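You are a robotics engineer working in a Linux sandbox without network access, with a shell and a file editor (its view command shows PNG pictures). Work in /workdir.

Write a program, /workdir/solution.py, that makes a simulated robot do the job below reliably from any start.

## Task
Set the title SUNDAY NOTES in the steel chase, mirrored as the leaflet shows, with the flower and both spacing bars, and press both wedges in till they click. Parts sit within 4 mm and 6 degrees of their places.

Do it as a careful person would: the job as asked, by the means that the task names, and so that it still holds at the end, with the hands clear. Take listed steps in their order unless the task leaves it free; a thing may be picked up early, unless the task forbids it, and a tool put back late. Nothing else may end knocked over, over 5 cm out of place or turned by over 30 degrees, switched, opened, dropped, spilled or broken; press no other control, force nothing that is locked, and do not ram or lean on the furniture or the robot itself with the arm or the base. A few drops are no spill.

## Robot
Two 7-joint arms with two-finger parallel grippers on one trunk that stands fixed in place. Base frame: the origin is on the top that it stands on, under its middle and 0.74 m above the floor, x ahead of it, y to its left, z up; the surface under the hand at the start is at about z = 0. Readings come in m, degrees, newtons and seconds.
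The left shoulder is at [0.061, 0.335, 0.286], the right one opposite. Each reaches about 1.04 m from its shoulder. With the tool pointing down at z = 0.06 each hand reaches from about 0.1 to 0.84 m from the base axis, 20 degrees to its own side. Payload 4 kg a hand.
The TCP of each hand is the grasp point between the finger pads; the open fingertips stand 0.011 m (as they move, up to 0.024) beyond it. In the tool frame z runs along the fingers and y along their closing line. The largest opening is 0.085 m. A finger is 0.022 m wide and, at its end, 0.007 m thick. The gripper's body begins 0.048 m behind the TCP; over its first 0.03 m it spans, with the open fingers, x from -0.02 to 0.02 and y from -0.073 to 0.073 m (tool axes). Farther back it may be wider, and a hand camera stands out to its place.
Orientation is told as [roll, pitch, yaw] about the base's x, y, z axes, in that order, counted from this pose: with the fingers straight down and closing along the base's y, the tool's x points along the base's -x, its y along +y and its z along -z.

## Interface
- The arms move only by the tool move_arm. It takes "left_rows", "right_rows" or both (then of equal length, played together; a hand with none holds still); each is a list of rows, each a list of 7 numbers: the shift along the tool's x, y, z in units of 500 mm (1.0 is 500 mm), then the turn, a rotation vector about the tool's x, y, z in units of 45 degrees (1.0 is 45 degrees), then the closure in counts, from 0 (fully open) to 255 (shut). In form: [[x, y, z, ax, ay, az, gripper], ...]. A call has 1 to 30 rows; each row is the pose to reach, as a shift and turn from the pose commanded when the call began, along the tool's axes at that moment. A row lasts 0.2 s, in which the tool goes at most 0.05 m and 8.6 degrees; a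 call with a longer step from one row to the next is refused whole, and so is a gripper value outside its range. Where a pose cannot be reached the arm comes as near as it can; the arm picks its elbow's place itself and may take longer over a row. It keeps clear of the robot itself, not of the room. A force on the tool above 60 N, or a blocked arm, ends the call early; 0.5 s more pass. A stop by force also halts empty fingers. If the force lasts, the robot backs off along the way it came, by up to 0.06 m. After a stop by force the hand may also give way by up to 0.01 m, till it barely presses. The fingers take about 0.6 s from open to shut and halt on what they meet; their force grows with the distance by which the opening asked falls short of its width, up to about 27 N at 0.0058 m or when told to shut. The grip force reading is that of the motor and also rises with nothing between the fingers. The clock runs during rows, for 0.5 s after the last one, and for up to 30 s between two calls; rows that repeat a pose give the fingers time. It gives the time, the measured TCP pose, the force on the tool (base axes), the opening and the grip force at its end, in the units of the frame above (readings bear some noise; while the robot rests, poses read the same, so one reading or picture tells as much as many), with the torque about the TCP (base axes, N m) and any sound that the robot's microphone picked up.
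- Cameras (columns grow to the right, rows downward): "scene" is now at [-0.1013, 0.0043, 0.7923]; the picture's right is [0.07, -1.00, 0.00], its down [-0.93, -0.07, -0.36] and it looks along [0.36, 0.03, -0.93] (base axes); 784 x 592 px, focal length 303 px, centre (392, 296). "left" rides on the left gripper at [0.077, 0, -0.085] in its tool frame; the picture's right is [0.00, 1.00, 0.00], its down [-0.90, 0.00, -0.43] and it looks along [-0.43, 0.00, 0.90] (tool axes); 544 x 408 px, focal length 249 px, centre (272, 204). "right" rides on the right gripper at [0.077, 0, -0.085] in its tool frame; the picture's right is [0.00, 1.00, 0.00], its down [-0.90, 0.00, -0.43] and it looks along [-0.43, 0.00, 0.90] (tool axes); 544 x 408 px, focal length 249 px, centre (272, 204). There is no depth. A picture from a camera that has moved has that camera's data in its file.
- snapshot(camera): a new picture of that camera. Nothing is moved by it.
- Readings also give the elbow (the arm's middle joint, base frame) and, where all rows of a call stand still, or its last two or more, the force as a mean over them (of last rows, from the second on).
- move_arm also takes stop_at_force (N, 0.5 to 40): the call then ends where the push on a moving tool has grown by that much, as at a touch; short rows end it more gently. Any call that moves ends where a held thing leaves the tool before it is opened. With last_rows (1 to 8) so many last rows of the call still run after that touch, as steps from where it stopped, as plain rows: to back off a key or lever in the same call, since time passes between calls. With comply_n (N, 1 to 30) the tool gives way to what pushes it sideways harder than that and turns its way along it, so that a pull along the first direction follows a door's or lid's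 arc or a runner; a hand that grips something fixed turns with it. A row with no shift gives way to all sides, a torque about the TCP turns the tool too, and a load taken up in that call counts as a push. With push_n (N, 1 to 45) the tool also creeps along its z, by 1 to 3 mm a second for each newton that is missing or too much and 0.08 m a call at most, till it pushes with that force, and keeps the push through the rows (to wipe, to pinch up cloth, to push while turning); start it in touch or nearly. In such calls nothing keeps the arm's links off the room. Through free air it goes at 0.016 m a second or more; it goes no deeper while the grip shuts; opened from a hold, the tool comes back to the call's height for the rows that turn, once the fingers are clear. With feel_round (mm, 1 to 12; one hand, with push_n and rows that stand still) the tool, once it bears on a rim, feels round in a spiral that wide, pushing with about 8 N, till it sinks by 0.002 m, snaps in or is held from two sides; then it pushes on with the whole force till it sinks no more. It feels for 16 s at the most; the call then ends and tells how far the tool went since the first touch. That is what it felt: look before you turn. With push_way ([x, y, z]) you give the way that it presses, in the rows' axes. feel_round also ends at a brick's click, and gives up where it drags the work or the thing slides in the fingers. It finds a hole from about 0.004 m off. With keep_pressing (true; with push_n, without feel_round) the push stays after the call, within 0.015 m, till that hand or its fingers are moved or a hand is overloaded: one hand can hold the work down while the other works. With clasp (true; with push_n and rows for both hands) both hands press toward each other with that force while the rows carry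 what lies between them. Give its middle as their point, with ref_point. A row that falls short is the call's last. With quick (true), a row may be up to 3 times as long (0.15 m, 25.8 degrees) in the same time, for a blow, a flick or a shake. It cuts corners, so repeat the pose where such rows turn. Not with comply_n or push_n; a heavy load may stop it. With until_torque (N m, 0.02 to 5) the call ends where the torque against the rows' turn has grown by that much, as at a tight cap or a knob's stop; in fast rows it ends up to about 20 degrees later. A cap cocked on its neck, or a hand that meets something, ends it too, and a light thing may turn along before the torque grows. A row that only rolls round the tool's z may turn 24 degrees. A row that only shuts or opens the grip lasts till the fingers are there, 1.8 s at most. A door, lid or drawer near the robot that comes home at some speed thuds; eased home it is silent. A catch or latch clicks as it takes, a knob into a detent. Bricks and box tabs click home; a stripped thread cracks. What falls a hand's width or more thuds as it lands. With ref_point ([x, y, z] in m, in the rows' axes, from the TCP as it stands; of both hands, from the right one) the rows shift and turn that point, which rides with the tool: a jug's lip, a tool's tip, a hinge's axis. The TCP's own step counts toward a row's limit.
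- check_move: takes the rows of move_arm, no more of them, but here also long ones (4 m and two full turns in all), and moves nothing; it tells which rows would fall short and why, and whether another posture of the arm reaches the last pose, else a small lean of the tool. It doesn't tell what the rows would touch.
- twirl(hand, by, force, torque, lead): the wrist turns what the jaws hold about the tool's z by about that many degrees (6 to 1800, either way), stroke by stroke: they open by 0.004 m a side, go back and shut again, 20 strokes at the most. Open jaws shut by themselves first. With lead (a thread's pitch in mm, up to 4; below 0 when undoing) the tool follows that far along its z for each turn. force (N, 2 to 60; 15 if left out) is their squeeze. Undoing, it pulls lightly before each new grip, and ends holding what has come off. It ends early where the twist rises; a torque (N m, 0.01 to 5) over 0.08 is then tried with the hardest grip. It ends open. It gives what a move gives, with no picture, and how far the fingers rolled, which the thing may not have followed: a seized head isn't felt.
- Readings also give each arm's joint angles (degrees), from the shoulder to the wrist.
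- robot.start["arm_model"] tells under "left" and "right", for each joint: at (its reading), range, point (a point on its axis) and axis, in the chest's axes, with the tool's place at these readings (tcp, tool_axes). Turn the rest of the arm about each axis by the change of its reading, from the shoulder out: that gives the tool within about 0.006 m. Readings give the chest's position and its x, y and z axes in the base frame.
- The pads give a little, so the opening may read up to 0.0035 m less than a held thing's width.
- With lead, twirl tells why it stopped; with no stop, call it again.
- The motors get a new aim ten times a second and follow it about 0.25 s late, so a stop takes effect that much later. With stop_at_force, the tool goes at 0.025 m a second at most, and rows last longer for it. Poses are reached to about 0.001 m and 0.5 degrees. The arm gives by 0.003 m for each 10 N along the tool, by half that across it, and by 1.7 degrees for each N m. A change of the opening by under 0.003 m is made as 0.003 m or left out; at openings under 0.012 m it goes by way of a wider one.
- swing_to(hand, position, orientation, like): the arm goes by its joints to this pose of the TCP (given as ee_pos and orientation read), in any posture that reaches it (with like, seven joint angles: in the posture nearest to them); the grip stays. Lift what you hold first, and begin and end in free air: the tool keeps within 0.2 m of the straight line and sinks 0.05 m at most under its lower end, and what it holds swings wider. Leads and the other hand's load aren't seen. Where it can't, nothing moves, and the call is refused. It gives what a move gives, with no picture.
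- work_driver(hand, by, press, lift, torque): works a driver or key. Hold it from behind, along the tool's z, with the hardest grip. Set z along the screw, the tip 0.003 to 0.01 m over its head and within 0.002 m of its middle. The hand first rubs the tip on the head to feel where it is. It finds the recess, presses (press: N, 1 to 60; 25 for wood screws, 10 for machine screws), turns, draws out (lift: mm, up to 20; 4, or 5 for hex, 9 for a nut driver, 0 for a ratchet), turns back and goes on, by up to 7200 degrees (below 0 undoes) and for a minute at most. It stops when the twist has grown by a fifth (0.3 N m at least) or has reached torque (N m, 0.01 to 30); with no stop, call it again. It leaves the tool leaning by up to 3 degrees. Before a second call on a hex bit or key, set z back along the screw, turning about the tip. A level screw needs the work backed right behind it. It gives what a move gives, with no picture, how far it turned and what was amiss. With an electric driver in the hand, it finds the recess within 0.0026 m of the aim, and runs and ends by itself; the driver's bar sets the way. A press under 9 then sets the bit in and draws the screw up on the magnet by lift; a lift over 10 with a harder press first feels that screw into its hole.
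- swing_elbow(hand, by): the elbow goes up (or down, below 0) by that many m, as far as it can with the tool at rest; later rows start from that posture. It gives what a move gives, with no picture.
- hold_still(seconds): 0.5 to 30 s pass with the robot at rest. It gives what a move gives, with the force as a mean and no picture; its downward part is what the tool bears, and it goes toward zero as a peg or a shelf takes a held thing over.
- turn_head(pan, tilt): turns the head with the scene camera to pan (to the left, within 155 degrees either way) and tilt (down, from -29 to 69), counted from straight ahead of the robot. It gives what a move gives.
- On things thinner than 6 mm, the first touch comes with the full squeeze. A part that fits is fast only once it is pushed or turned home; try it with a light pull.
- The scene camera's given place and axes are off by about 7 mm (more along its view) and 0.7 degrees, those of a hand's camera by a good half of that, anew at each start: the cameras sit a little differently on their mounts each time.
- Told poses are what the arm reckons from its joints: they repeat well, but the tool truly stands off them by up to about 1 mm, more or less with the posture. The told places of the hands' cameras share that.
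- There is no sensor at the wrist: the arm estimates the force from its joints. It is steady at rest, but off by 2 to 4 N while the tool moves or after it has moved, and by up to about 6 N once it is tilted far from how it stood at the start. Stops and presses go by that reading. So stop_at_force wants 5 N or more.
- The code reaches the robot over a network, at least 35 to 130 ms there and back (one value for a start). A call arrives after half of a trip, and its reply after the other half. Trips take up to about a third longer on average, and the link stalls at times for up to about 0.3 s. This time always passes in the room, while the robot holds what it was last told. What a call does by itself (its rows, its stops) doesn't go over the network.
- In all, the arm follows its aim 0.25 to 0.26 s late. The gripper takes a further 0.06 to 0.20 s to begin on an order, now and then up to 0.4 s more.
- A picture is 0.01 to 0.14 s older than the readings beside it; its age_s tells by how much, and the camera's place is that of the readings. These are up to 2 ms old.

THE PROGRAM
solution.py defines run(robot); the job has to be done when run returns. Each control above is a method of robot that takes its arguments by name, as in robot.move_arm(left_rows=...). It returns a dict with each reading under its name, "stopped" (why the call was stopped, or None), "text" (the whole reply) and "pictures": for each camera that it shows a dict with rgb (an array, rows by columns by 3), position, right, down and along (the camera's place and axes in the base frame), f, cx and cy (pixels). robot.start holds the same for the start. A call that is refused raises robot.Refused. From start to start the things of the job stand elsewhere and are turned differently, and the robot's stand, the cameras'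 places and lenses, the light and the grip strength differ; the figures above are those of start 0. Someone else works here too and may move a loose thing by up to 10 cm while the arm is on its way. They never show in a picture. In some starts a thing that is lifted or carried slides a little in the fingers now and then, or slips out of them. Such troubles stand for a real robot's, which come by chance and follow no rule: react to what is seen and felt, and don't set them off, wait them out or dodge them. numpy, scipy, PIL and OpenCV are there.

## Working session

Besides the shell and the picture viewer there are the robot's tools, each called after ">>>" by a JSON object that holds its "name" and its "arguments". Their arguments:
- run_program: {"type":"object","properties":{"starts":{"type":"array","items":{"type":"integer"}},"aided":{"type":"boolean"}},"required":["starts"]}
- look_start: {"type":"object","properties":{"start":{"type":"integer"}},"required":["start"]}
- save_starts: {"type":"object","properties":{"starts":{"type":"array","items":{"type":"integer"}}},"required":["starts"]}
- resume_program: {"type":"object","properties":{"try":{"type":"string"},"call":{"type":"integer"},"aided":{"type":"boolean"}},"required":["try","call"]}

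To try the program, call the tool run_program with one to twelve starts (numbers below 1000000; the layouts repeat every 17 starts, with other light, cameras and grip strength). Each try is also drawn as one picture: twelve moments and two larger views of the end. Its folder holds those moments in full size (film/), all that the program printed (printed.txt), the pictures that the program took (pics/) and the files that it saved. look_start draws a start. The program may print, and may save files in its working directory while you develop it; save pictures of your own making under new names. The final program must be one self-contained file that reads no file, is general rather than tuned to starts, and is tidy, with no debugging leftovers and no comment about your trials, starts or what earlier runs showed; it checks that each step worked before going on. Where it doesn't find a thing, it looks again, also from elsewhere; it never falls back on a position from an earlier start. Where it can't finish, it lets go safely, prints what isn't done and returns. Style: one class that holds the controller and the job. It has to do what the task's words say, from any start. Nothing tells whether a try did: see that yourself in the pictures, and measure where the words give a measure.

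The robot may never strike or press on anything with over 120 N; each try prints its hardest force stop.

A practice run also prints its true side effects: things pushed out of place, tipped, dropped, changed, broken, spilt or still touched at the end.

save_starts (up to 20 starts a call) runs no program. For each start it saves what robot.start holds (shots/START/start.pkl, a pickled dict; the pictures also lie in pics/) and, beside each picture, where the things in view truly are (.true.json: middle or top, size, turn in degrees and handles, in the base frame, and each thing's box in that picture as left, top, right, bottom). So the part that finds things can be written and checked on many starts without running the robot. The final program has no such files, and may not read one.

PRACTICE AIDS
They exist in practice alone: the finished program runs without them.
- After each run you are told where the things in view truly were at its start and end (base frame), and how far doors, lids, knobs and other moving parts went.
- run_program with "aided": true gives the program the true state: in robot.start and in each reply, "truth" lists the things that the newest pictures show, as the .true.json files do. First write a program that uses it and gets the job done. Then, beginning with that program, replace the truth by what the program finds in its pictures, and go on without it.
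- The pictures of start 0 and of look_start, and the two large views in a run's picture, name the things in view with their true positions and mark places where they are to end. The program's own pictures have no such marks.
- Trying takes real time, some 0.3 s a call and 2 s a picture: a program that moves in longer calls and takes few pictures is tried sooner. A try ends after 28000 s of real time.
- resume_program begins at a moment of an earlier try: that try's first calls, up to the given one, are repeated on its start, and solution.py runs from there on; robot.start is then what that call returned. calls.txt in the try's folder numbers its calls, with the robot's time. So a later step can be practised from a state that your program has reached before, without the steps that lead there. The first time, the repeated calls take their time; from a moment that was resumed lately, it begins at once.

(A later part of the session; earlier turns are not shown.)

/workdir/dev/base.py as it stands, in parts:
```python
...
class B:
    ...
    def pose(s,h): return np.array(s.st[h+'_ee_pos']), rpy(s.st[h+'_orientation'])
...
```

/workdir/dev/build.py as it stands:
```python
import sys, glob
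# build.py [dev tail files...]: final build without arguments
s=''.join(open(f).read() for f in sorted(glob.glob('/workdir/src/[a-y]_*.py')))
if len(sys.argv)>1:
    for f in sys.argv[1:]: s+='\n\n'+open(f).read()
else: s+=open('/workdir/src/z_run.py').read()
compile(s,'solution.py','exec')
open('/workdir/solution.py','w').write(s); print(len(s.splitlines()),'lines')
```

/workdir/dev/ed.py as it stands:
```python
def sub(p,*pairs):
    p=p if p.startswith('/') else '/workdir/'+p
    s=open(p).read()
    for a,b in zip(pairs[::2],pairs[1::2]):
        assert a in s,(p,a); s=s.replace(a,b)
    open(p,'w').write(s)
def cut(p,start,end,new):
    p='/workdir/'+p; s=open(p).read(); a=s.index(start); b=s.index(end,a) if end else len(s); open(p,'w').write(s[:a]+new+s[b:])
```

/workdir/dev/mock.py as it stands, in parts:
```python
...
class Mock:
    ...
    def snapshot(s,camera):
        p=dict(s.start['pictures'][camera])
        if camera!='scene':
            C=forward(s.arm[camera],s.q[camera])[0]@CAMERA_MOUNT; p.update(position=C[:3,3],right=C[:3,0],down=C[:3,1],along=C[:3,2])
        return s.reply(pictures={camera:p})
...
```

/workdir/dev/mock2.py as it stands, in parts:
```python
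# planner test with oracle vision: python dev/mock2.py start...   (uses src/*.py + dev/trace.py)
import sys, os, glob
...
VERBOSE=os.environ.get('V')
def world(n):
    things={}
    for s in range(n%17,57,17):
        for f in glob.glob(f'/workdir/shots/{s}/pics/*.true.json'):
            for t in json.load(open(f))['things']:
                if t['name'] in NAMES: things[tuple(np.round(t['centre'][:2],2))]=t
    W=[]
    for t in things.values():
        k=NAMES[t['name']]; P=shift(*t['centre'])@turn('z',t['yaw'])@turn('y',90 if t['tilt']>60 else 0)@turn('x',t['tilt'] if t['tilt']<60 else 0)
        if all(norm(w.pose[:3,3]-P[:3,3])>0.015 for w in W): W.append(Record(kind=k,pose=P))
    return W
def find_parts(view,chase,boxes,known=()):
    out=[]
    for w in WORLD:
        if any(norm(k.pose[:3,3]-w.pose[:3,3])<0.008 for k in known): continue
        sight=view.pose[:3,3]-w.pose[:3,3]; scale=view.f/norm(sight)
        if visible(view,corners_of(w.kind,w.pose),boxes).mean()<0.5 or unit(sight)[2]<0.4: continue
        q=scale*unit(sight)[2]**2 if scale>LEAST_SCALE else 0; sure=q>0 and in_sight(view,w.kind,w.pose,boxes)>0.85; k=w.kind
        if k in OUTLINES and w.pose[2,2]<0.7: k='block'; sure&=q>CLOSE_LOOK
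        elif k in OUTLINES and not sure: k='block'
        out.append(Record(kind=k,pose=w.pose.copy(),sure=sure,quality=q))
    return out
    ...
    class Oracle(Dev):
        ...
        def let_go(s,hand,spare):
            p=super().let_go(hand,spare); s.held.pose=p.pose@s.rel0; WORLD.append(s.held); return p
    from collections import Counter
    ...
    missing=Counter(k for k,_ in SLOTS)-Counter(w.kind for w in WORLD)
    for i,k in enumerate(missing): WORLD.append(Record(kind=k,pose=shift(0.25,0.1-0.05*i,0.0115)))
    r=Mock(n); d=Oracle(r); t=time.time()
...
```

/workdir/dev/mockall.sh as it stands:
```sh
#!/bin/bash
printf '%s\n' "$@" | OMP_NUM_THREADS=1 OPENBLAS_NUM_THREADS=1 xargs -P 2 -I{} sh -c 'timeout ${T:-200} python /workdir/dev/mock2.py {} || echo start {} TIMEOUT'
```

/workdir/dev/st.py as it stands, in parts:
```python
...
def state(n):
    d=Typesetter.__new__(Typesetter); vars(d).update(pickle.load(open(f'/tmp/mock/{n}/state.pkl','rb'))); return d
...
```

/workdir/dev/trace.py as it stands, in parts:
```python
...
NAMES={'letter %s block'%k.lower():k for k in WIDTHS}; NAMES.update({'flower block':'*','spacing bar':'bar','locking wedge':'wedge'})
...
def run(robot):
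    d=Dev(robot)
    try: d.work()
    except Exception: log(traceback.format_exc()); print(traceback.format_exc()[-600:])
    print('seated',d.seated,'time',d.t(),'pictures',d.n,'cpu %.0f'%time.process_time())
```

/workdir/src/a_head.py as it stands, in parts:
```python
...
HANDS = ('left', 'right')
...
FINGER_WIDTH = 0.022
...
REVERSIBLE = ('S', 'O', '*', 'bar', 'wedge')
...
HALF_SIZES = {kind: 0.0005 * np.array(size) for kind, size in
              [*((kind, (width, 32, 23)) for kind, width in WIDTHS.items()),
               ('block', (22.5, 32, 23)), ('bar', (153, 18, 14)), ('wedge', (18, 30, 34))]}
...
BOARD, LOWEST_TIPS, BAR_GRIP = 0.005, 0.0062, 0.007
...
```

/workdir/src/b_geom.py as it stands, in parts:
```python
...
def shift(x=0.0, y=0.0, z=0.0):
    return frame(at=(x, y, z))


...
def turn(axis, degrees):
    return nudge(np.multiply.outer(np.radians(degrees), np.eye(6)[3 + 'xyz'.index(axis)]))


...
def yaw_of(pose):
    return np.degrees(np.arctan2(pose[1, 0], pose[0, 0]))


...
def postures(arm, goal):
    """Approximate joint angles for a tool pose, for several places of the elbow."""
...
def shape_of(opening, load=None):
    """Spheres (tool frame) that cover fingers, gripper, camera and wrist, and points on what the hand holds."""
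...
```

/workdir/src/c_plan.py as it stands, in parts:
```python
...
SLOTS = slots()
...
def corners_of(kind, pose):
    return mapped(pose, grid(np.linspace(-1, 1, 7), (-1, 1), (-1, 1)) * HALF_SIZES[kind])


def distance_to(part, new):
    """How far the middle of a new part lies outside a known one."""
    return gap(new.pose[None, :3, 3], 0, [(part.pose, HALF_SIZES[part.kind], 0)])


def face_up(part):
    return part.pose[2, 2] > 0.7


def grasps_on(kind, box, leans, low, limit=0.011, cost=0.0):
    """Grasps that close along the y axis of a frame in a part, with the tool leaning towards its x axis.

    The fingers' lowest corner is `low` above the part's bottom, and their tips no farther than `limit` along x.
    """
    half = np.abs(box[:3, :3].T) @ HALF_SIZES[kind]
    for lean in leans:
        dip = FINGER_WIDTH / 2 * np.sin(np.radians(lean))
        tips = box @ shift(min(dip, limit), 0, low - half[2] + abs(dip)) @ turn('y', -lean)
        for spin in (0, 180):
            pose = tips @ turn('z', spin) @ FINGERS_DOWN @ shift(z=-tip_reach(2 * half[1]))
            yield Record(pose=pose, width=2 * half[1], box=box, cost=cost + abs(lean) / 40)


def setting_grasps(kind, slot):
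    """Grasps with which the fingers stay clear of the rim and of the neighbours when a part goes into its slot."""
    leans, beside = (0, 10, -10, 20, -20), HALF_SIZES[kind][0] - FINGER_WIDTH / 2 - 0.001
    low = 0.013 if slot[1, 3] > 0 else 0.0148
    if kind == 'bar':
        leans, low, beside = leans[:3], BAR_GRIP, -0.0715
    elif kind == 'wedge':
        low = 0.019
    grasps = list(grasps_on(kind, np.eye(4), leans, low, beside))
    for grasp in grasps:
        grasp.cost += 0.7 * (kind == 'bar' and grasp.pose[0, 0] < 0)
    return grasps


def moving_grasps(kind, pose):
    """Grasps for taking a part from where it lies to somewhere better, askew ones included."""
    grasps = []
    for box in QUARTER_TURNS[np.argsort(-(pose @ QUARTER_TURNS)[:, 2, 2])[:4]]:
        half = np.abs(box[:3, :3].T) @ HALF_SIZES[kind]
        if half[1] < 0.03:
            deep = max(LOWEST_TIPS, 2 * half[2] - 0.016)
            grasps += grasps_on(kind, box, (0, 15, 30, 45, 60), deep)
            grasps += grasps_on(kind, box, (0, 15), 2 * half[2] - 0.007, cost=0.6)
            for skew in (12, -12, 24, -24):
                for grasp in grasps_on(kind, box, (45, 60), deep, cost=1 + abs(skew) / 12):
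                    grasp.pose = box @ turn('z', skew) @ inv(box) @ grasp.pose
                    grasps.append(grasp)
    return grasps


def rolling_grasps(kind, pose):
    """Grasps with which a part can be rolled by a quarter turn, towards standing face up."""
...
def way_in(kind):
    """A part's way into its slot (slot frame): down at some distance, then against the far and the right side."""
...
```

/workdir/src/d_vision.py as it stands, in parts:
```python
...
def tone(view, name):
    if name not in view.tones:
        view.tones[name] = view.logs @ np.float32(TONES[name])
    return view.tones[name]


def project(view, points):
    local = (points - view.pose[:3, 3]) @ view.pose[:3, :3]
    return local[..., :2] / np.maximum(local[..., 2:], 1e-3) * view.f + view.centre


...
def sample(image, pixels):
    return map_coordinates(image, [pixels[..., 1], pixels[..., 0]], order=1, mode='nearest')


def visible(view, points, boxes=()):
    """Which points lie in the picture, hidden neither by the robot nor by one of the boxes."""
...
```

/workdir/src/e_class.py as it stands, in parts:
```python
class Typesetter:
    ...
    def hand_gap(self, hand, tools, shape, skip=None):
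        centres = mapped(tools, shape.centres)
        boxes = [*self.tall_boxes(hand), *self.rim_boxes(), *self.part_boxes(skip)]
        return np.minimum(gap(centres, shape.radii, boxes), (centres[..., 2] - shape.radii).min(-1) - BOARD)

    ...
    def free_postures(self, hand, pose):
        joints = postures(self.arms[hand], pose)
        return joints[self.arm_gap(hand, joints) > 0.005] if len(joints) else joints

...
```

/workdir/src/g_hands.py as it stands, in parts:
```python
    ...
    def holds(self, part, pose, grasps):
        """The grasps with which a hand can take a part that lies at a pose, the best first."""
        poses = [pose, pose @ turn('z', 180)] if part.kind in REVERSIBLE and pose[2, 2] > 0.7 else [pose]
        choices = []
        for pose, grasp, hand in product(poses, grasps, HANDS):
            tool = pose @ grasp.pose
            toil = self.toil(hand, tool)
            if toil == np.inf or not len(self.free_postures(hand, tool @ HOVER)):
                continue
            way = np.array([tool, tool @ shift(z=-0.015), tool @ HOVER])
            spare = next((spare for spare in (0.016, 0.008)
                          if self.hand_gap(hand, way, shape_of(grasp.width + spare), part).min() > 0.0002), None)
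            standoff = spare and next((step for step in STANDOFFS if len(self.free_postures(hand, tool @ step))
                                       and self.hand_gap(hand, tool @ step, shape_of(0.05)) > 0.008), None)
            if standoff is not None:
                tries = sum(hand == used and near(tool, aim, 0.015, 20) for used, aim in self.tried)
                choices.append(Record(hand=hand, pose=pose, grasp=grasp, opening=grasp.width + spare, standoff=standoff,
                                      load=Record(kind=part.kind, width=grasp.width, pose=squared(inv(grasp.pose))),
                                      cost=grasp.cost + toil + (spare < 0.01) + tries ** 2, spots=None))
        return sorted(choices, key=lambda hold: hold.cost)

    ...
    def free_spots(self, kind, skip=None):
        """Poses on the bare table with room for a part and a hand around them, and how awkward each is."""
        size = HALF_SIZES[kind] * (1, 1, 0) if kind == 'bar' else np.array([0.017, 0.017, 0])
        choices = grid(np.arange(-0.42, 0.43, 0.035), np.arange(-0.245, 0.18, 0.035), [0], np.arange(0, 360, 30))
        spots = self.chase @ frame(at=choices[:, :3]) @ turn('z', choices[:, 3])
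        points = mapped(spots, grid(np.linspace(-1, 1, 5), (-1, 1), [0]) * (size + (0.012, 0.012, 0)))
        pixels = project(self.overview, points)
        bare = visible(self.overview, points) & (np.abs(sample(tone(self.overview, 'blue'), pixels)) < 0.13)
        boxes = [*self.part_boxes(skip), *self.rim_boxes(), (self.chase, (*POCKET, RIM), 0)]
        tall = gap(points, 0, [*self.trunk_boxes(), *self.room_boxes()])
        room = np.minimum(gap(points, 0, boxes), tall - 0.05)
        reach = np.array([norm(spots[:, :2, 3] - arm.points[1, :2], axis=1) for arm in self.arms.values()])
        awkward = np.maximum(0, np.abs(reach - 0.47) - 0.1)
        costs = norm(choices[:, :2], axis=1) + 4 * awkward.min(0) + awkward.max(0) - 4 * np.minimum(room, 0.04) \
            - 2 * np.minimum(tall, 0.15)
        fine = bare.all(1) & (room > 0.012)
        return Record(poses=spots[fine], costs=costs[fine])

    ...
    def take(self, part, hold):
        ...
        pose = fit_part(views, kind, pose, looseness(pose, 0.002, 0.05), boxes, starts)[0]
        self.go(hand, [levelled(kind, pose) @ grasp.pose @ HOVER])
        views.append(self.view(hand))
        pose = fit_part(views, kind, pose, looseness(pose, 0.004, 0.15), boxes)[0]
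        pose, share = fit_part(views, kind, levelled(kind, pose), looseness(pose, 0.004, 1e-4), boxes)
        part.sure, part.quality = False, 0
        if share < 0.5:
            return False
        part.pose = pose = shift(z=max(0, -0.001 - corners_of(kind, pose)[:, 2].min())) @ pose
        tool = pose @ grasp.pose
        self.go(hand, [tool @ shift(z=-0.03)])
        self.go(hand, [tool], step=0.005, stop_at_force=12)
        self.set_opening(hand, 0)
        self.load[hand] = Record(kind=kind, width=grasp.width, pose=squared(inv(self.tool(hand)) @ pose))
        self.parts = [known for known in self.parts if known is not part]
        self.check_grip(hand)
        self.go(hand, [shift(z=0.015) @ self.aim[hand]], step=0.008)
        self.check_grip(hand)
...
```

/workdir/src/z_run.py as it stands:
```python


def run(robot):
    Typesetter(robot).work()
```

View /workdir/dev/m1.png

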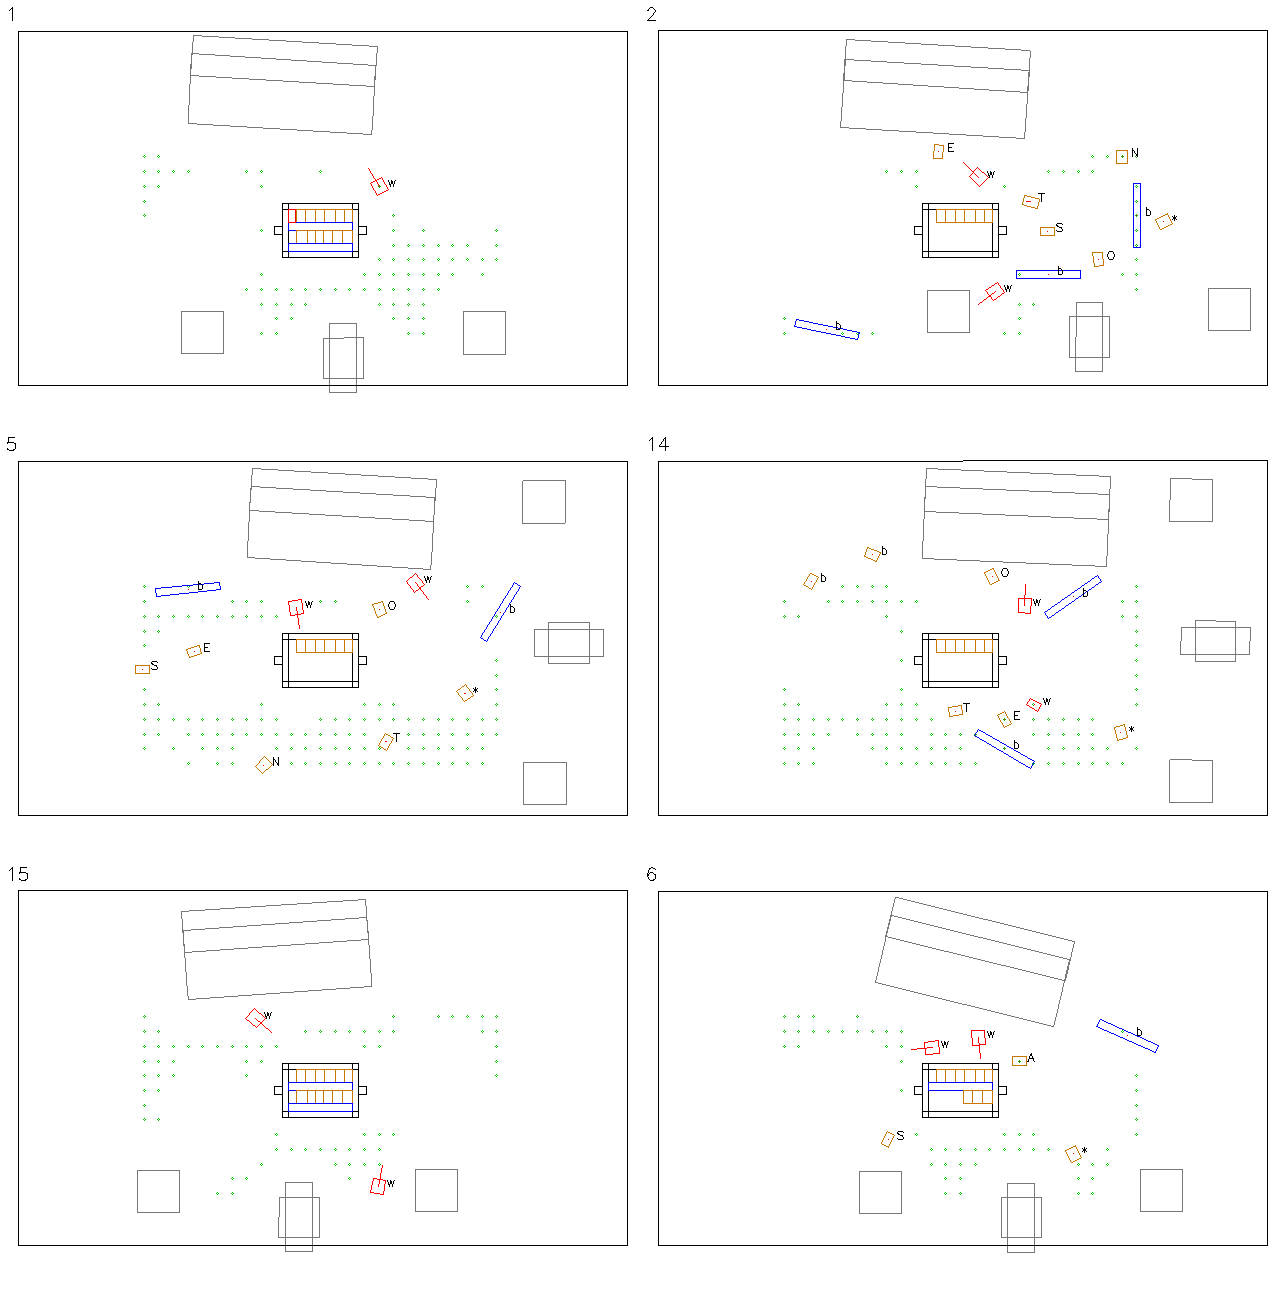

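```bash
cd /workdir && cat > dev/t15.py <<'EOF'
exec(open('/workdir/dev/st.py').read())
for n in map(int,sys.argv[1:]):
    d=state(n); kind,slot=SLOTS[d.seated]; print('==',n,kind,list(d.chases),d.busy)
    way=d.chase@slot@np.array(way_in(kind))[[0,-1]]
    for g in setting_grasps(kind,slot):
        T=way@g.pose; print(' lean %.0f spin %d'%(np.degrees(np.arcsin(-g.pose[0,2])),g.pose[0,0]>0),[(h,[(len(postures(d.arms[h],t)),len(d.free_postures(h,t))) for t in T],(1e3*d.hand_gap(h,T,shape_of(g.width+0.004))).round(1).tolist()) for h in HANDS])
    for p in d.parts:
        if p.kind==kind:
            t=time.time(); print(' part',(inv(d.chase)@p.pose)[:3,3],p.sure,'set',len(d.holds(p,p.pose,setting_grasps(kind,slot))) if face_up(p) else '-','roll',[(h.hand[0],round(h.cost,1)) for h in d.holds(p,p.pose,rolling_grasps(kind,p.pose))],'move',len(d.holds(p,p.pose,moving_grasps(kind,p.pose))),'spots',len(d.free_spots(kind,p).poses))
EOF
python dev/t15.py 1 2 5 14 15 | sed 's/np.float64//g'
```

```text
== 1 wedge ['right', 'left'] {'right'}
 lean -0 spin 0 [('left', [(19, 19), (19, 19)], [18.9, 1.9]), ('right', [(18, 16), (18, 18)], [18.9, 1.9])]
 lean -0 spin 1 [('left', [(19, 19), (19, 19)], [18.9, 1.9]), ('right', [(18, 16), (18, 18)], [18.9, 1.9])]
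 lean -10 spin 0 [('left', [(25, 25), (0, 0)], [19.5, 2.4]), ('right', [(15, 15), (17, 17)], [19.5, 2.4])]
 lean -10 spin 1 [('left', [(25, 25), (0, 0)], [19.5, 2.4]), ('right', [(15, 15), (17, 17)], [19.5, 2.4])]
 lean 10 spin 0 [('left', [(18, 18), (18, 18)], [18.9, 2.0]), ('right', [(23, 21), (19, 17)], [18.9, 2.0])]
 lean 10 spin 1 [('left', [(18, 18), (18, 18)], [18.9, 2.0]), ('right', [(23, 21), (19, 17)], [18.9, 2.0])]
 lean -20 spin 0 [('left', [(0, 0), (0, 0)], [19.4, 5.5]), ('right', [(15, 15), (15, 15)], [19.4, 5.5])]
 lean -20 spin 1 [('left', [(0, 0), (0, 0)], [19.4, 5.5]), ('right', [(15, 15), (15, 15)], [19.4, 5.5])]
 lean 20 spin 0 [('left', [(21, 19), (21, 21)], [18.9, 3.1]), ('right', [(22, 20), (20, 20)], [18.9, 3.1])]
 lean 20 spin 1 [('left', [(21, 19), (21, 21)], [18.9, 3.1]), ('right', [(22, 20), (20, 20)], [18.9, 3.1])]
 part [0.14 0.11 0.  ] True set - roll [] move 0 spots 570
== 2 bar ['left', 'right'] {'right'}
 lean -0 spin 0 [('left', [(0, 0), (0, 0)], [21.2, -0.4]), ('right', [(0, 0), (16, 16)], [21.2, -0.4])]
 lean -0 spin 1 [('left', [(0, 0), (0, 0)], [21.2, -0.4]), ('right', [(0, 0), (15, 15)], [21.2, -0.4])]
 lean -10 spin 0 [('left', [(0, 0), (0, 0)], [24.9, 0.8]), ('right', [(0, 0), (0, 0)], [24.9, 0.8])]
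 lean -10 spin 1 [('left', [(0, 0), (0, 0)], [24.9, 0.8]), ('right', [(0, 0), (0, 0)], [24.9, 0.8])]
 lean 10 spin 0 [('left', [(0, 0), (0, 0)], [21.2, -1.8]), ('right', [(16, 16), (16, 16)], [21.2, -1.8])]
 lean 10 spin 1 [('left', [(0, 0), (0, 0)], [21.2, -1.8]), ('right', [(15, 15), (15, 15)], [21.2, -1.8])]
 part [-0.32 -0.24  0.01] False set 6 roll [] move 56 spots 10
 part [ 0.21 -0.11 -0.01] True set 0 roll [] move 0 spots 14
 part [0.42 0.04 0.01] True set 20 roll [] move 28 spots 20
== 5 bar ['left', 'right'] {'left'}
 lean -0 spin 0 [('left', [(15, 15), (15, 15)], [21.2, -0.4]), ('right', [(20, 20), (18, 18)], [21.2, -0.4])]
 lean -0 spin 1 [('left', [(15, 15), (15, 15)], [21.2, -0.4]), ('right', [(20, 20), (18, 18)], [21.2, -0.4])]
 lean -10 spin 0 [('left', [(0, 0), (17, 17)], [24.9, 0.8]), ('right', [(0, 0), (0, 0)], [24.9, 0.8])]
 lean -10 spin 1 [('left', [(0, 0), (17, 17)], [24.9, 0.8]), ('right', [(0, 0), (0, 0)], [24.9, 0.8])]
 lean 10 spin 0 [('left', [(14, 14), (14, 14)], [21.2, -1.8]), ('right', [(17, 17), (15, 15)], [21.2, -1.8])]
 lean 10 spin 1 [('left', [(14, 14), (14, 14)], [21.2, -1.8]), ('right', [(17, 17), (15, 15)], [21.2, -1.8])]
 part [-0.32  0.17  0.01] True set 0 roll [] move 36 spots 496
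 part [0.43 0.12 0.01] True set 18 roll [] move 110 spots 490
== 14 bar ['right', 'left'] {'left'}
 lean -0 spin 0 [('left', [(15, 15), (14, 14)], [21.2, -0.4]), ('right', [(0, 0), (20, 20)], [21.2, -0.4])]
 lean -0 spin 1 [('left', [(15, 15), (14, 14)], [21.2, -0.4]), ('right', [(0, 0), (20, 20)], [21.2, -0.4])]
 lean -10 spin 0 [('left', [(0, 0), (20, 20)], [24.9, 0.8]), ('right', [(0, 0), (0, 0)], [24.9, 0.8])]
 lean -10 spin 1 [('left', [(0, 0), (20, 20)], [24.9, 0.8]), ('right', [(0, 0), (0, 0)], [24.9, 0.8])]
 lean 10 spin 0 [('left', [(14, 14), (14, 14)], [21.2, -1.8]), ('right', [(18, 18), (17, 17)], [21.2, -1.8])]
 lean 10 spin 1 [('left', [(14, 14), (14, 14)], [21.2, -1.8]), ('right', [(18, 18), (17, 17)], [21.2, -1.8])]
 part [0.27 0.15 0.  ] False set 22 roll [] move 128 spots 390
 part [ 0.1  -0.21  0.01] True set 12 roll [] move 66 spots 512
== 15 wedge ['left', 'right'] {'left'}
 lean -0 spin 0 [('left', [(19, 19), (19, 19)], [26.4, 1.9]), ('right', [(19, 19), (16, 16)], [26.4, 1.9])]
 lean -0 spin 1 [('left', [(19, 19), (19, 19)], [26.4, 1.9]), ('right', [(19, 19), (16, 16)], [26.4, 1.9])]
 lean -10 spin 0 [('left', [(20, 20), (20, 20)], [30.2, 2.4]), ('right', [(15, 15), (17, 17)], [30.2, 2.4])]
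 lean -10 spin 1 [('left', [(20, 20), (20, 20)], [30.2, 2.4]), ('right', [(15, 15), (17, 17)], [30.2, 2.4])]
 lean 10 spin 0 [('left', [(17, 17), (15, 15)], [26.4, 2.0]), ('right', [(20, 20), (20, 20)], [26.4, 2.0])]
 lean 10 spin 1 [('left', [(17, 17), (15, 15)], [26.4, 2.0]), ('right', [(20, 20), (20, 20)], [26.4, 2.0])]
 lean -20 spin 0 [('left', [(19, 19), (20, 20)], [32.7, 5.5]), ('right', [(15, 15), (15, 15)], [32.7, 5.5])]
 lean -20 spin 1 [('left', [(19, 19), (20, 20)], [32.7, 5.5]), ('right', [(15, 15), (15, 15)], [32.7, 5.5])]
 lean 20 spin 0 [('left', [(15, 15), (15, 15)], [26.5, 3.1]), ('right', [(19, 19), (20, 20)], [26.5, 3.1])]
 lean 20 spin 1 [('left', [(15, 15), (15, 15)], [26.5, 3.1]), ('right', [(19, 19), (20, 20)], [26.5, 3.1])]
 part [-0.15  0.17  0.01] True set - roll [('l', (1.4)), ('l', (1.6)), ('r', (2.1)), ('l', (2.3)), ('r', (2.4))] move 124 spots 534
 part [ 0.14 -0.23  0.01] False set - roll [('l', (1.5)), ('l', (1.5)), ('l', (2.2)), ('r', (3.5))] move 84 spots 550
```

```bash
cd /workdir && python - <<'EOF'
exec(open('dev/ed.py').read())
cut('src/c_plan.py','def setting_grasps','def moving_grasps','''def setting_grasps(kind, slot):
    """Grasps with which the fingers stay clear of the rim and of the neighbours when a part goes into its slot."""
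    grasps = []
    for lean in (0, 10, -10, 20, -20):
        if kind == 'bar':
            grasps += grasps_on(kind, np.eye(4), [lean], BAR_GRIP, -0.0735 - 0.00022 * max(lean, -5), abs(lean) / 40)
        else:
            low = 0.019 if kind == 'wedge' else 0.013 if slot[1, 3] > 0 else 0.0148
            grasps += grasps_on(kind, np.eye(4), [lean], low, HALF_SIZES[kind][0] - FINGER_WIDTH / 2 - 0.001)
    return grasps


''')
sub('src/g_hands.py',"""        pixels = project(self.overview, points)
        bare = visible(self.overview, points) & (np.abs(sample(tone(self.overview, 'blue'), pixels)) < 0.13)
""","""        blue = sample(tone(self.overview, 'blue'), project(self.overview, points))
        table, board = (np.abs(blue) < 0.13).mean(1), ((blue > 0.2) & (blue < 0.6)).mean(1)
        spots[:, 2, 3] += BOARD * (board > table)
""","""            - 2 * np.minimum(tall, 0.15)
        fine = bare.all(1) & (room > 0.012)
""","""            - 2 * np.minimum(tall, 0.15) + 0.05 * board
        fine = visible(self.overview, points).all(1) & (np.minimum(table, board) < 0.1) & (room > 0.012)
""","Poses on the bare table with room","Poses on the table or on a board with room",
"        part.pose = pose = shift(z=max(0, -0.001 - corners_of(kind, pose)[:, 2].min())) @ pose\n","        part.pose = pose = grounded(kind, pose, -0.001)\n",
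"        poses = [pose, pose @ turn('z', 180)] if part.kind in REVERSIBLE and pose[2, 2] > 0.7 else [pose]\n","        pose = grounded(part.kind, pose)\n        poses = [pose, pose @ turn('z', 180)] if part.kind in REVERSIBLE and pose[2, 2] > 0.7 else [pose]\n")
sub('src/c_plan.py','def distance_to(','''def grounded(kind, pose, table=0.0):
    """The pose, lifted if it would put a corner of the part into the table."""
    return shift(z=max(0, table - corners_of(kind, pose)[:, 2].min())) @ pose


def distance_to(''')
cut('dev/mock2.py','def world(n):','def find_parts','''def world(n):
    from collections import Counter
    need=Counter(k for k,_ in SLOTS); W=[]
    for s in range(n%17,57,17):
        for f in sorted(glob.glob(f'/workdir/shots/{s}/pics/*.true.json'))[::-1]:
            for t in json.load(open(f))['things']:
                if t['name'] not in NAMES: continue
                k=NAMES[t['name']]; P=shift(*t['centre'])@turn('z',t['yaw'])@turn('y',90 if t['tilt']>60 else 0)@turn('x',t['tilt'] if t['tilt']<60 else 0)
                if need[k]>0 and all(norm(w.pose[:3,3]-P[:3,3])>0.02 for w in W): W.append(Record(kind=k,pose=P)); need[k]-=1
    return W
''')
sub('dev/mock2.py',"pose=shift(0.25,0.1-0.05*i,0.0115)","pose=shift(0.16,0.0-0.06*i,0.0115)","s.held.pose=p.pose@s.rel0;","s.held.pose=grounded(s.held.kind,p.pose@s.rel0);")
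EOF
T=150 dev/mockall.sh 1 2 5 14 15 6; for n in 1 2 5 14 15 6; do echo == $n; grep -v -E '  v[0-9]*:|let go|taken|at \[|swing  ' /tmp/mock/$n/trace.txt | tail -4 | cut -c1-150; done
```

```text
start 1 seated 16 sim 492 s, 383 calls, 76 pics, cpu 23 s aside 3 swings 5 loaded 0 trouble 0 
start 5 seated 16 sim 614 s, 457 calls, 86 pics, cpu 33 s aside 7 swings 12 loaded 0 trouble 0 
start 14 seated 16 sim 566 s, 443 calls, 85 pics, cpu 29 s aside 7 swings 9 loaded 0 trouble 0 
start 15 seated 16 sim 515 s, 401 calls, 78 pics, cpu 24 s aside 4 swings 7 loaded 0 trouble 0 
start 6 seated 16 sim 698 s, 491 calls, 97 pics, cpu 31 s aside 6 swings 14 loaded 0 trouble 0 {'A': 1}
start 2 TIMEOUT
== 1
 444 examine wedge [140.  70.   9.] 0
 451 take wedge right [140.   70.   11.4] ROLL lean 35 cost 1.4
 467   put aside [ 140. -105.   17.]
 471 take wedge right [ 140. -105.   17.] SET lean 0 cost 1.8
== 2
 298 take bar right [280.  -0.  12.] MOVE lean 0 cost 0.2
 310   put aside [245.  -0.  12.]
 312 take bar right [245.  -0.  12.] MOVE lean 0 cost 0.2
 324   put aside [245.  -0.  12.]
== 5
 565 examine wedge [225.9 185.1  12.6] 0
 573 take wedge left [225.9 185.1  12.6] ROLL lean 35 cost 1.7
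 590   put aside [210.  35.  22.]
 593 take wedge left [210.  35.  22.] SET lean 0 cost 0.7
== 14
 514 examine wedge [152.9 130.1   3.3] 0
 525 take wedge right [152.9 130.1   3.3] ROLL lean 35 cost 2.5
 541   put aside [210.  35.  22.]
 545 take wedge right [210.  35.  22.] SET lean 10 cost 0.9
== 15
 456 examine wedge [ 137.4 -228.3   12. ] 0
 474 take wedge left [ 137.4 -228.3   12. ] ROLL lean 35 cost 1.4
 490   put aside [-175.  -70.   22.]
 492 take wedge left [-175.  -70.   22.] SET lean 20 cost 1.3
== 6
 645 examine wedge [ 43.4 125.9  10.2] 0
 656 take wedge right [ 43.4 125.9  10.2] ROLL lean 35 cost 1.7
 672   put aside [140. -70.  17.]
 675 take wedge right [140. -70.  17.] SET lean 0 cost 0.9
```

```bash
cd /workdir && python dev/build.py dev/trace.py; grep -E 'take |put|TROUB' /tmp/mock/2/trace.txt | cut -c1-150 | tail -14; python dev/t15.py 2 | sed 's/np.float64//g'; python dev/st.py 2
```

```text
1684 lines
 131 take N right [280.   35.   16.5] SET lean 0 cost 1.5
 159 take D left [-145.7  -15.9   17.2] MOVE lean 45 cost 3.0
 173   put aside [175.  -70.   11.5]
 185 take D right [175.  -70.   11.5] SET lean 0 cost 1.6
 215 take A left [-250.7  107.2   19.3] MOVE lean 0 cost 1.1
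 229   put aside [280.   35.   16.5]
 240 take A right [280.   35.   16.5] SET lean 0 cost 1.5
 261 take Y right [ 173.1 -187.1   14.2] SET lean 10 cost 1.0
 283 take bar right [230.4 138.9   9.6] MOVE lean 0 cost 0.4
 295   put aside [280.  -0.  12.]
 298 take bar right [280.  -0.  12.] MOVE lean 0 cost 0.2
 310   put aside [245.  -0.  12.]
 312 take bar right [245.  -0.  12.] MOVE lean 0 cost 0.2
 324   put aside [245.  -0.  12.]
== 2 bar ['left', 'right'] {'right'}
 lean -0 spin 0 [('left', [(0, 0), (0, 0)], [21.9, 1.5]), ('right', [(0, 0), (16, 16)], [21.9, 1.5])]
 lean -0 spin 1 [('left', [(0, 0), (0, 0)], [21.9, 1.5]), ('right', [(0, 0), (14, 14)], [21.9, 1.5])]
 lean -10 spin 0 [('left', [(0, 0), (0, 0)], [26.4, 2.1]), ('right', [(0, 0), (0, 0)], [26.4, 2.1])]
 lean -10 spin 1 [('left', [(0, 0), (0, 0)], [26.4, 2.1]), ('right', [(0, 0), (0, 0)], [26.4, 2.1])]
 lean 10 spin 0 [('left', [(0, 0), (0, 0)], [21.5, -1.1]), ('right', [(16, 16), (16, 16)], [21.5, -1.1])]
 lean 10 spin 1 [('left', [(0, 0), (0, 0)], [21.5, -1.1]), ('right', [(15, 15), (15, 15)], [21.5, -1.1])]
 lean -20 spin 0 [('left', [(0, 0), (0, 0)], [30.9, 2.1]), ('right', [(0, 0), (0, 0)], [30.9, 2.1])]
 lean -20 spin 1 [('left', [(0, 0), (0, 0)], [30.9, 2.1]), ('right', [(0, 0), (0, 0)], [30.9, 2.1])]
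 lean 20 spin 0 [('left', [(0, 0), (0, 0)], [21.7, -2.3]), ('right', [(16, 16), (18, 18)], [21.7, -2.3])]
 lean 20 spin 1 [('left', [(0, 0), (0, 0)], [21.7, -2.3]), ('right', [(15, 15), (17, 17)], [21.7, -2.3])]
 part [-0.32 -0.24  0.01] False set 10 roll [] move 56 spots 142
 part [ 0.24 -0.    0.01] True set 32 roll [] move 100 spots 118
```

View /workdir/dev/m1.png

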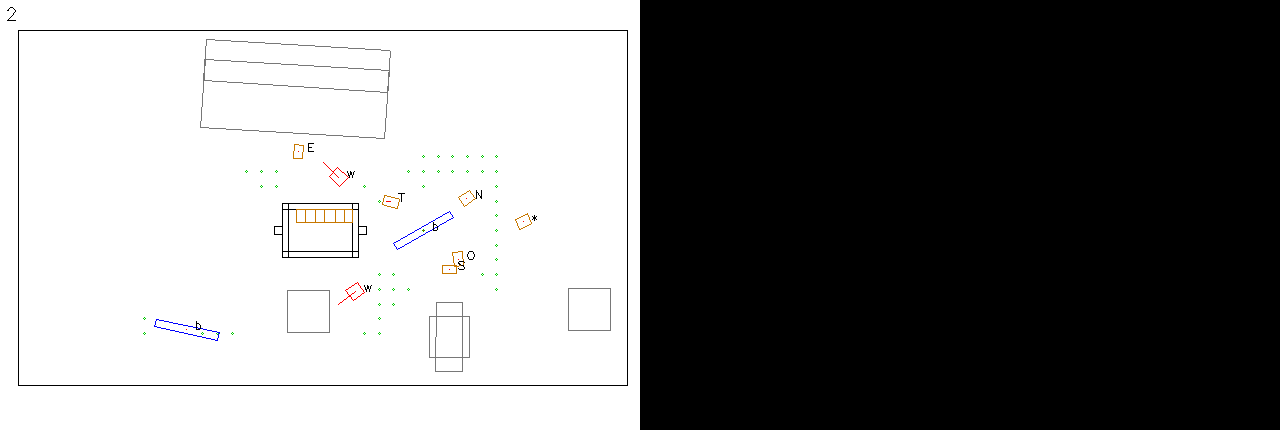

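```bash
cd /workdir && python - <<'EOF'
exec(open('dev/ed.py').read())
sub('src/c_plan.py','-0.0735 - 0.00022 * max(lean, -5)','0.00022 * min(lean, 5) - 0.0735','with the tool leaning towards its x axis','with the fingers leaning to point along its x axis')
EOF
T=150 dev/mockall.sh 2 0 3 4 7 8 9 10 11 12 13 16; python dev/build.py dev/trace.py
```

```text
start 0 seated 16 sim 535 s, 416 calls, 85 pics, cpu 24 s aside 5 swings 6 loaded 0 trouble 0 
start 2 seated 16 sim 644 s, 473 calls, 88 pics, cpu 31 s aside 7 swings 17 loaded 0 trouble 0 {'S': 1}
start 3 seated 16 sim 508 s, 404 calls, 81 pics, cpu 24 s aside 4 swings 7 loaded 0 trouble 0 {'N': 1}
start 4 seated 16 sim 560 s, 439 calls, 87 pics, cpu 30 s aside 7 swings 7 loaded 0 trouble 0 
start 7 seated 16 sim 581 s, 438 calls, 84 pics, cpu 28 s aside 6 swings 13 loaded 0 trouble 0 
start 8 seated 16 sim 526 s, 410 calls, 79 pics, cpu 26 s aside 5 swings 9 loaded 0 trouble 0 
start 9 seated 16 sim 497 s, 388 calls, 77 pics, cpu 20 s aside 3 swings 8 loaded 0 trouble 0 
start 11 seated 16 sim 538 s, 418 calls, 81 pics, cpu 25 s aside 5 swings 8 loaded 0 trouble 0 {'E': 1}
start 10 seated 16 sim 543 s, 419 calls, 85 pics, cpu 36 s aside 4 swings 8 loaded 0 trouble 0 
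start 12 seated 16 sim 546 s, 413 calls, 80 pics, cpu 24 s aside 4 swings 8 loaded 0 trouble 0 
start 13 seated 16 sim 515 s, 403 calls, 80 pics, cpu 23 s aside 4 swings 9 loaded 0 trouble 0 {'E': 1}
start 16 seated 16 sim 493 s, 402 calls, 82 pics, cpu 22 s aside 5 swings 6 loaded 0 trouble 0 {'S': 1}
1684 lines
```

```bash
cd /workdir && python - <<'EOF'
exec(open('dev/ed.py').read())
sub('dev/trace.py',"    print('seated',d.seated,","""    T=robot.snapshot(camera='scene').get('truth') or []; E=[]
    for k,s in SLOTS[:d.seated]:
        P=d.chase@s; c=[t for t in T if NAMES.get(t['name'])==k]
        if c:
            t=min(c,key=lambda t:norm(t['centre']-P[:3,3])); sym=180 if k in REVERSIBLE else 360
            E.append((1e3*norm(t['centre']-P[:3,3]),abs((t['yaw']-yaw_of(P)+sym/2)%sym-sym/2),t['tilt']))
    print('truth of',len(E),'worst mm/yaw/tilt',np.max(E,0) if E else '','clicks',d.clicks)
    print('seated',d.seated,""")
EOF
cat > dev/sum.sh <<'EOF'
#!/bin/bash
# compact story of a run: dev/sum.sh runs/NNN_startS [all]
for r in "$@"; do echo "== $r"; grep -E 'TROUBLE|short:|LOADED|taken False|False \[|Error|!' $r/trace.txt | grep -v "heard': 'snap" | sed 's/RuntimeError: //; s/; the comm.*\[/ [/; s/stopped in row [0-9]* //' | cut -c1-${W:-170} | head -${N:-12}; done
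EOF
chmod +x dev/sum.sh; python dev/build.py dev/trace.py
```

```text
1691 lines
```

>>> {"name": "run_program", "arguments": {"starts": [0,2,4,5], "aided": true}}

```text
start 0: the program ran to its end; ended at 16 s after 8 calls; force stops 0; side effects: none; picture: runs/019_start0/film.png
truly, at the start (base frame, m): letter s block middle [0.333, -0.353, 0.009], turned 76.0 degrees; letter u block middle [0.505, 0.194, 0.012], turned -69.0 degrees; letter n block middle [0.365, -0.081, 0.012], turned -123.0 degrees; letter d block middle [0.448, 0.206, 0.012], turned 96.0 degrees; letter a block middle [0.17, 0.143, 0.012], turned -103.0 degrees; letter y block middle [0.49, -0.057, 0.012], turned -158.0 degrees; spacing bar middle [0.291, 0.188, 0.007], turned -163.0 degrees; letter n block middle [0.512, 0.429, 0.012], turned 119.0 degrees; letter o block middle [0.115, -0.162, 0.012], turned 104.0 degrees; letter t block middle [0.336, -0.196, 0.017], turned 7.0 degrees; letter e block middle [0.468, 0.356, 0.012], turned 88.0 degrees; letter s block middle [0.331, 0.351, 0.017], turned -56.0 degrees; flower block middle [0.256, -0.306, 0.017], turned 19.0 degrees; spacing bar middle [0.474, -0.215, 0.007], turned 132.0 degrees; locking wedge middle [0.188, 0.016, 0.009], turned -130.0 degrees; locking wedge middle [0.517, 0.294, 0.009], turned 154.0 degrees
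truly, at the end (base frame, m): letter s block middle [0.333, -0.353, 0.009], turned 76.0 degrees; letter u block middle [0.505, 0.194, 0.012], turned -69.0 degrees; letter n block middle [0.365, -0.081, 0.012], turned -123.0 degrees; letter d block middle [0.448, 0.206, 0.012], turned 96.0 degrees; letter a block middle [0.17, 0.143, 0.012], turned -103.0 degrees; letter y block middle [0.49, -0.057, 0.012], turned -158.0 degrees; spacing bar middle [0.291, 0.188, 0.007], turned -163.0 degrees; letter n block middle [0.512, 0.429, 0.012], turned 119.0 degrees; letter o block middle [0.115, -0.162, 0.012], turned 104.0 degrees; letter t block middle [0.336, -0.196, 0.017], turned 7.0 degrees; letter e block middle [0.468, 0.356, 0.012], turned 88.0 degrees; letter s block middle [0.331, 0.351, 0.017], turned -56.0 degrees; flower block middle [0.256, -0.306, 0.017], turned 19.0 degrees; spacing bar middle [0.474, -0.215, 0.007], turned 132.0 degrees; locking wedge middle [0.188, 0.016, 0.009], turned -130.0 degrees; locking wedge middle [0.517, 0.294, 0.009], turned 154.0 degrees
Traceback (most recent call last):
  File "solution.py", line 1682, in run
    try: d.work()
         ~~~~~~^^
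  File "solution.py", line 1610, in work
    self.get_bearings()
    ~~~~~~~~~~~~~~~~~^^
  File "solution.py", line 1603, in get_bearings
    views = [self.sight_chase(hand) for hand in hands]
             ~~~~~~~~~~~~~~~~^^^^^^
  File "solution.py", line 1163, in sight_chase
    raise RuntimeError(f'the {hand} hand does not find the chase')
RuntimeError: the left hand does not find the chase

truth of 0 worst mm/yaw/tilt  clicks 0
seated 0 time   15 pictures 2 cpu 4

start 2: the program ran to its end; ended at 859 s after 609 calls; force stops 0; side effects: none; picture: runs/019_start2/film.png
truly, at the start (base frame, m): letter s block middle [0.214, 0.122, 0.017], turned -32.0 degrees; letter u block middle [0.25, 0.657, 0.017], turned -172.0 degrees; letter n block middle [0.33, -0.041, 0.017], turned -145.0 degrees; letter d block middle [0.237, 0.453, 0.015], turned -126.0 degrees; letter a block middle [0.36, 0.558, 0.017], turned -109.0 degrees; letter y block middle [0.066, 0.134, 0.012], turned -114.0 degrees; spacing bar middle [0.016, 0.625, 0.007], turned -102.0 degrees; letter n block middle [0.431, 0.582, 0.012], turned -97.0 degrees; letter o block middle [0.185, -0.021, 0.017], turned 96.0 degrees; letter t block middle [0.321, 0.14, 0.015], turned 167.0 degrees; letter e block middle [0.44, 0.36, 0.012], turned -94.0 degrees; flower block middle [0.275, -0.176, 0.012], turned 25.0 degrees; spacing bar middle [0.392, 0.077, 0.007], turned -102.0 degrees; locking wedge middle [0.38, 0.264, 0.009], turned 47.0 degrees; locking wedge middle [0.108, 0.224, 0.009], turned 127.0 degrees; leaflet middle [0.592, 0.358, 0.133], turned -93.0 degrees
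truly, at the end (base frame, m): letter s block middle [0.29, 0.232, 0.016], turned -90.0 degrees; letter u block middle [0.29, 0.253, 0.016], turned -90.0 degrees; letter n block middle [0.239, 0.235, 0.016], turned -90.0 degrees; letter d block middle [0.289, 0.3, 0.016], turned -90.0 degrees; letter a block middle [0.289, 0.323, 0.016], turned -90.0 degrees; letter y block middle [0.289, 0.346, 0.016], turned -90.0 degrees; spacing bar middle [0.214, 0.3, 0.011], turned 90.0 degrees; letter n block middle [0.289, 0.277, 0.016], turned -90.0 degrees; letter o block middle [0.239, 0.259, 0.016], turned 90.0 degrees; letter t block middle [0.239, 0.282, 0.016], turned -90.0 degrees; letter e block middle [0.239, 0.303, 0.016], turned -90.0 degrees; letter s block middle [0.239, 0.322, 0.016], turned 90.0 degrees; flower block middle [0.239, 0.345, 0.016], turned -90.0 degrees; spacing bar middle [0.264, 0.3, 0.011], turned -90.0 degrees; locking wedge middle [0.289, 0.368, 0.021], turned 90.0 degrees; locking wedge middle [0.239, 0.368, 0.021], turned -90.0 degrees
truth of 16 worst mm/yaw/tilt [2.4 0.3 0. ] clicks 2
seated 16 time  859 pictures 101 cpu 62

start 4: the program ran to its end; ended at 1323 s after 901 calls; force stops 0; side effects: none; picture: runs/019_start4/film.png
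truly, at the start (base frame, m): letter s block middle [0.04, 0.109, 0.012], turned 32.0 degrees; letter u block middle [0.552, -0.065, 0.012], turned -77.0 degrees; letter n block middle [0.204, 0.02, 0.017], turned -73.0 degrees; letter d block middle [0.912, 0.028, 0.014], turned -61.0 degrees; letter a block middle [0.728, -0.07, 0.012], turned -80.0 degrees; letter y block middle [0.186, -0.068, 0.012], turned 46.0 degrees; spacing bar middle [0.658, 0.248, 0.007], turned 170.0 degrees; letter n block middle [0.813, 0.024, 0.017], turned -166.0 degrees; letter o block middle [0.361, -0.12, 0.012], turned 91.0 degrees; letter t block middle [0.545, -0.147, 0.012], turned 17.0 degrees; letter e block middle [0.745, 0.094, 0.017], turned -132.0 degrees; letter s block middle [0.87, -0.111, 0.012], turned -97.0 degrees; flower block middle [0.106, 0.025, 0.015], turned 114.0 degrees; spacing bar middle [0.359, -0.066, 0.007], turned 5.0 degrees; locking wedge middle [0.198, -0.131, 0.009], turned -134.0 degrees; locking wedge middle [0.616, 0.166, 0.009], turned -36.0 degrees
truly, at the end (base frame, m): letter s block middle [0.522, 0.06, 0.016], turned 0.0 degrees; letter u block middle [0.453, 0.01, 0.016], turned 180.0 degrees; letter n block middle [0.477, 0.01, 0.016], turned 180.0 degrees; letter d block middle [0.5, 0.01, 0.016], turned 180.0 degrees; letter a block middle [0.522, 0.01, 0.016], turned 180.0 degrees; letter y block middle [0.546, 0.01, 0.016], turned 180.0 degrees; spacing bar middle [0.5, 0.036, 0.011], turned 180.0 degrees; letter n block middle [0.435, 0.061, 0.016], turned 180.0 degrees; letter o block middle [0.459, 0.061, 0.016], turned 180.0 degrees; letter t block middle [0.482, 0.061, 0.016], turned 180.0 degrees; letter e block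 middle [0.503, 0.061, 0.016], turned 180.0 degrees; letter s block middle [0.432, 0.01, 0.016], turned 0.0 degrees; flower block middle [0.545, 0.06, 0.016], turned -180.0 degrees; spacing bar middle [0.5, 0.086, 0.011], turned 0.0 degrees; locking wedge middle [0.568, 0.061, 0.021], turned -180.0 degrees; locking wedge middle [0.568, 0.011, 0.021], turned 0.0 degrees
Trouble: stopped in row 1 (right hand): the held thing left the tool; the commanded pose is now the measured one
Trouble: stopped in row 12 (right hand): the held thing left the tool; the commanded pose is now the measured one
Trouble: stopped in row 12 (right hand): the held thing left the tool; the commanded pose is now the measured one
truth of 16 worst mm/yaw/tilt [1.2 0.1 0. ] clicks 2
seated 16 time 1323 pictures 149 cpu 129

start 5: the program ran to its end; ended at 835 s after 618 calls; force stops 0; side effects: none; picture: runs/019_start5/film.png
truly, at the start (base frame, m): letter s block middle [0.304, -0.089, 0.012], turned -135.0 degrees; letter u block middle [0.911, -0.065, 0.012], turned 60.0 degrees; letter n block middle [0.578, 0.047, 0.016], turned 98.0 degrees; letter d block middle [0.709, 0.169, 0.012], turned -137.0 degrees; letter a block middle [0.646, 0.162, 0.012], turned 92.0 degrees; letter y block middle [0.503, -0.093, 0.012], turned 108.0 degrees; spacing bar middle [0.907, -0.127, 0.007], turned -174.0 degrees; letter n block middle [0.727, 0.292, 0.012], turned -43.0 degrees; letter o block middle [0.451, -0.08, 0.012], turned -161.0 degrees; letter t block middle [0.436, 0.236, 0.012], turned 148.0 degrees; letter e block middle [0.893, 0.021, 0.017], turned 109.0 degrees; letter s block middle [1.016, 0.064, 0.012], turned 89.0 degrees; flower block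 middle [0.248, 0.12, 0.017], turned 37.0 degrees; spacing bar middle [0.163, -0.073, 0.007], turned 58.0 degrees; locking wedge middle [0.366, -0.143, 0.009], turned 128.0 degrees; locking wedge middle [0.65, -0.083, 0.009], turned 99.0 degrees
truly, at the end (base frame, m): letter s block middle [0.532, 0.01, 0.016], turned 0.0 degrees; letter u block middle [0.553, 0.01, 0.016], turned -180.0 degrees; letter n block middle [0.577, 0.01, 0.016], turned 180.0 degrees; letter d block middle [0.6, 0.01, 0.016], turned 180.0 degrees; letter a block middle [0.622, 0.01, 0.016], turned 180.0 degrees; letter y block middle [0.646, 0.01, 0.016], turned 180.0 degrees; spacing bar middle [0.6, 0.035, 0.011], turned 0.0 degrees; letter n block middle [0.535, 0.06, 0.016], turned -180.0 degrees; letter o block middle [0.559, 0.06, 0.016], turned -180.0 degrees; letter t block middle [0.582, 0.06, 0.016], turned -180.0 degrees; letter e block middle [0.603, 0.06, 0.016], turned -180.0 degrees; letter s block middle [0.622, 0.06, 0.016], turned 0.0 degrees; flower block middle [0.645, 0.06, 0.016], turned 0.0 degrees; spacing bar middle [0.6, 0.086, 0.011], turned 0.0 degrees; locking wedge middle [0.668, 0.061, 0.021], turned 0.0 degrees; locking wedge middle [0.668, 0.011, 0.021], turned 0.0 degrees
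Trouble: stopped in row 7 (left hand): the held thing left the tool; the commanded pose is now the measured one
Trouble: stopped in row 20 (left hand): the held thing left the tool; the commanded pose is now the measured one
Trouble: stopped in row 9 (left hand): the held thing left the tool; the commanded pose is now the measured one
truth of 16 worst mm/yaw/tilt [1.2 0.3 0. ] clicks 2
seated 16 time  835 pictures 108 cpu 61
```

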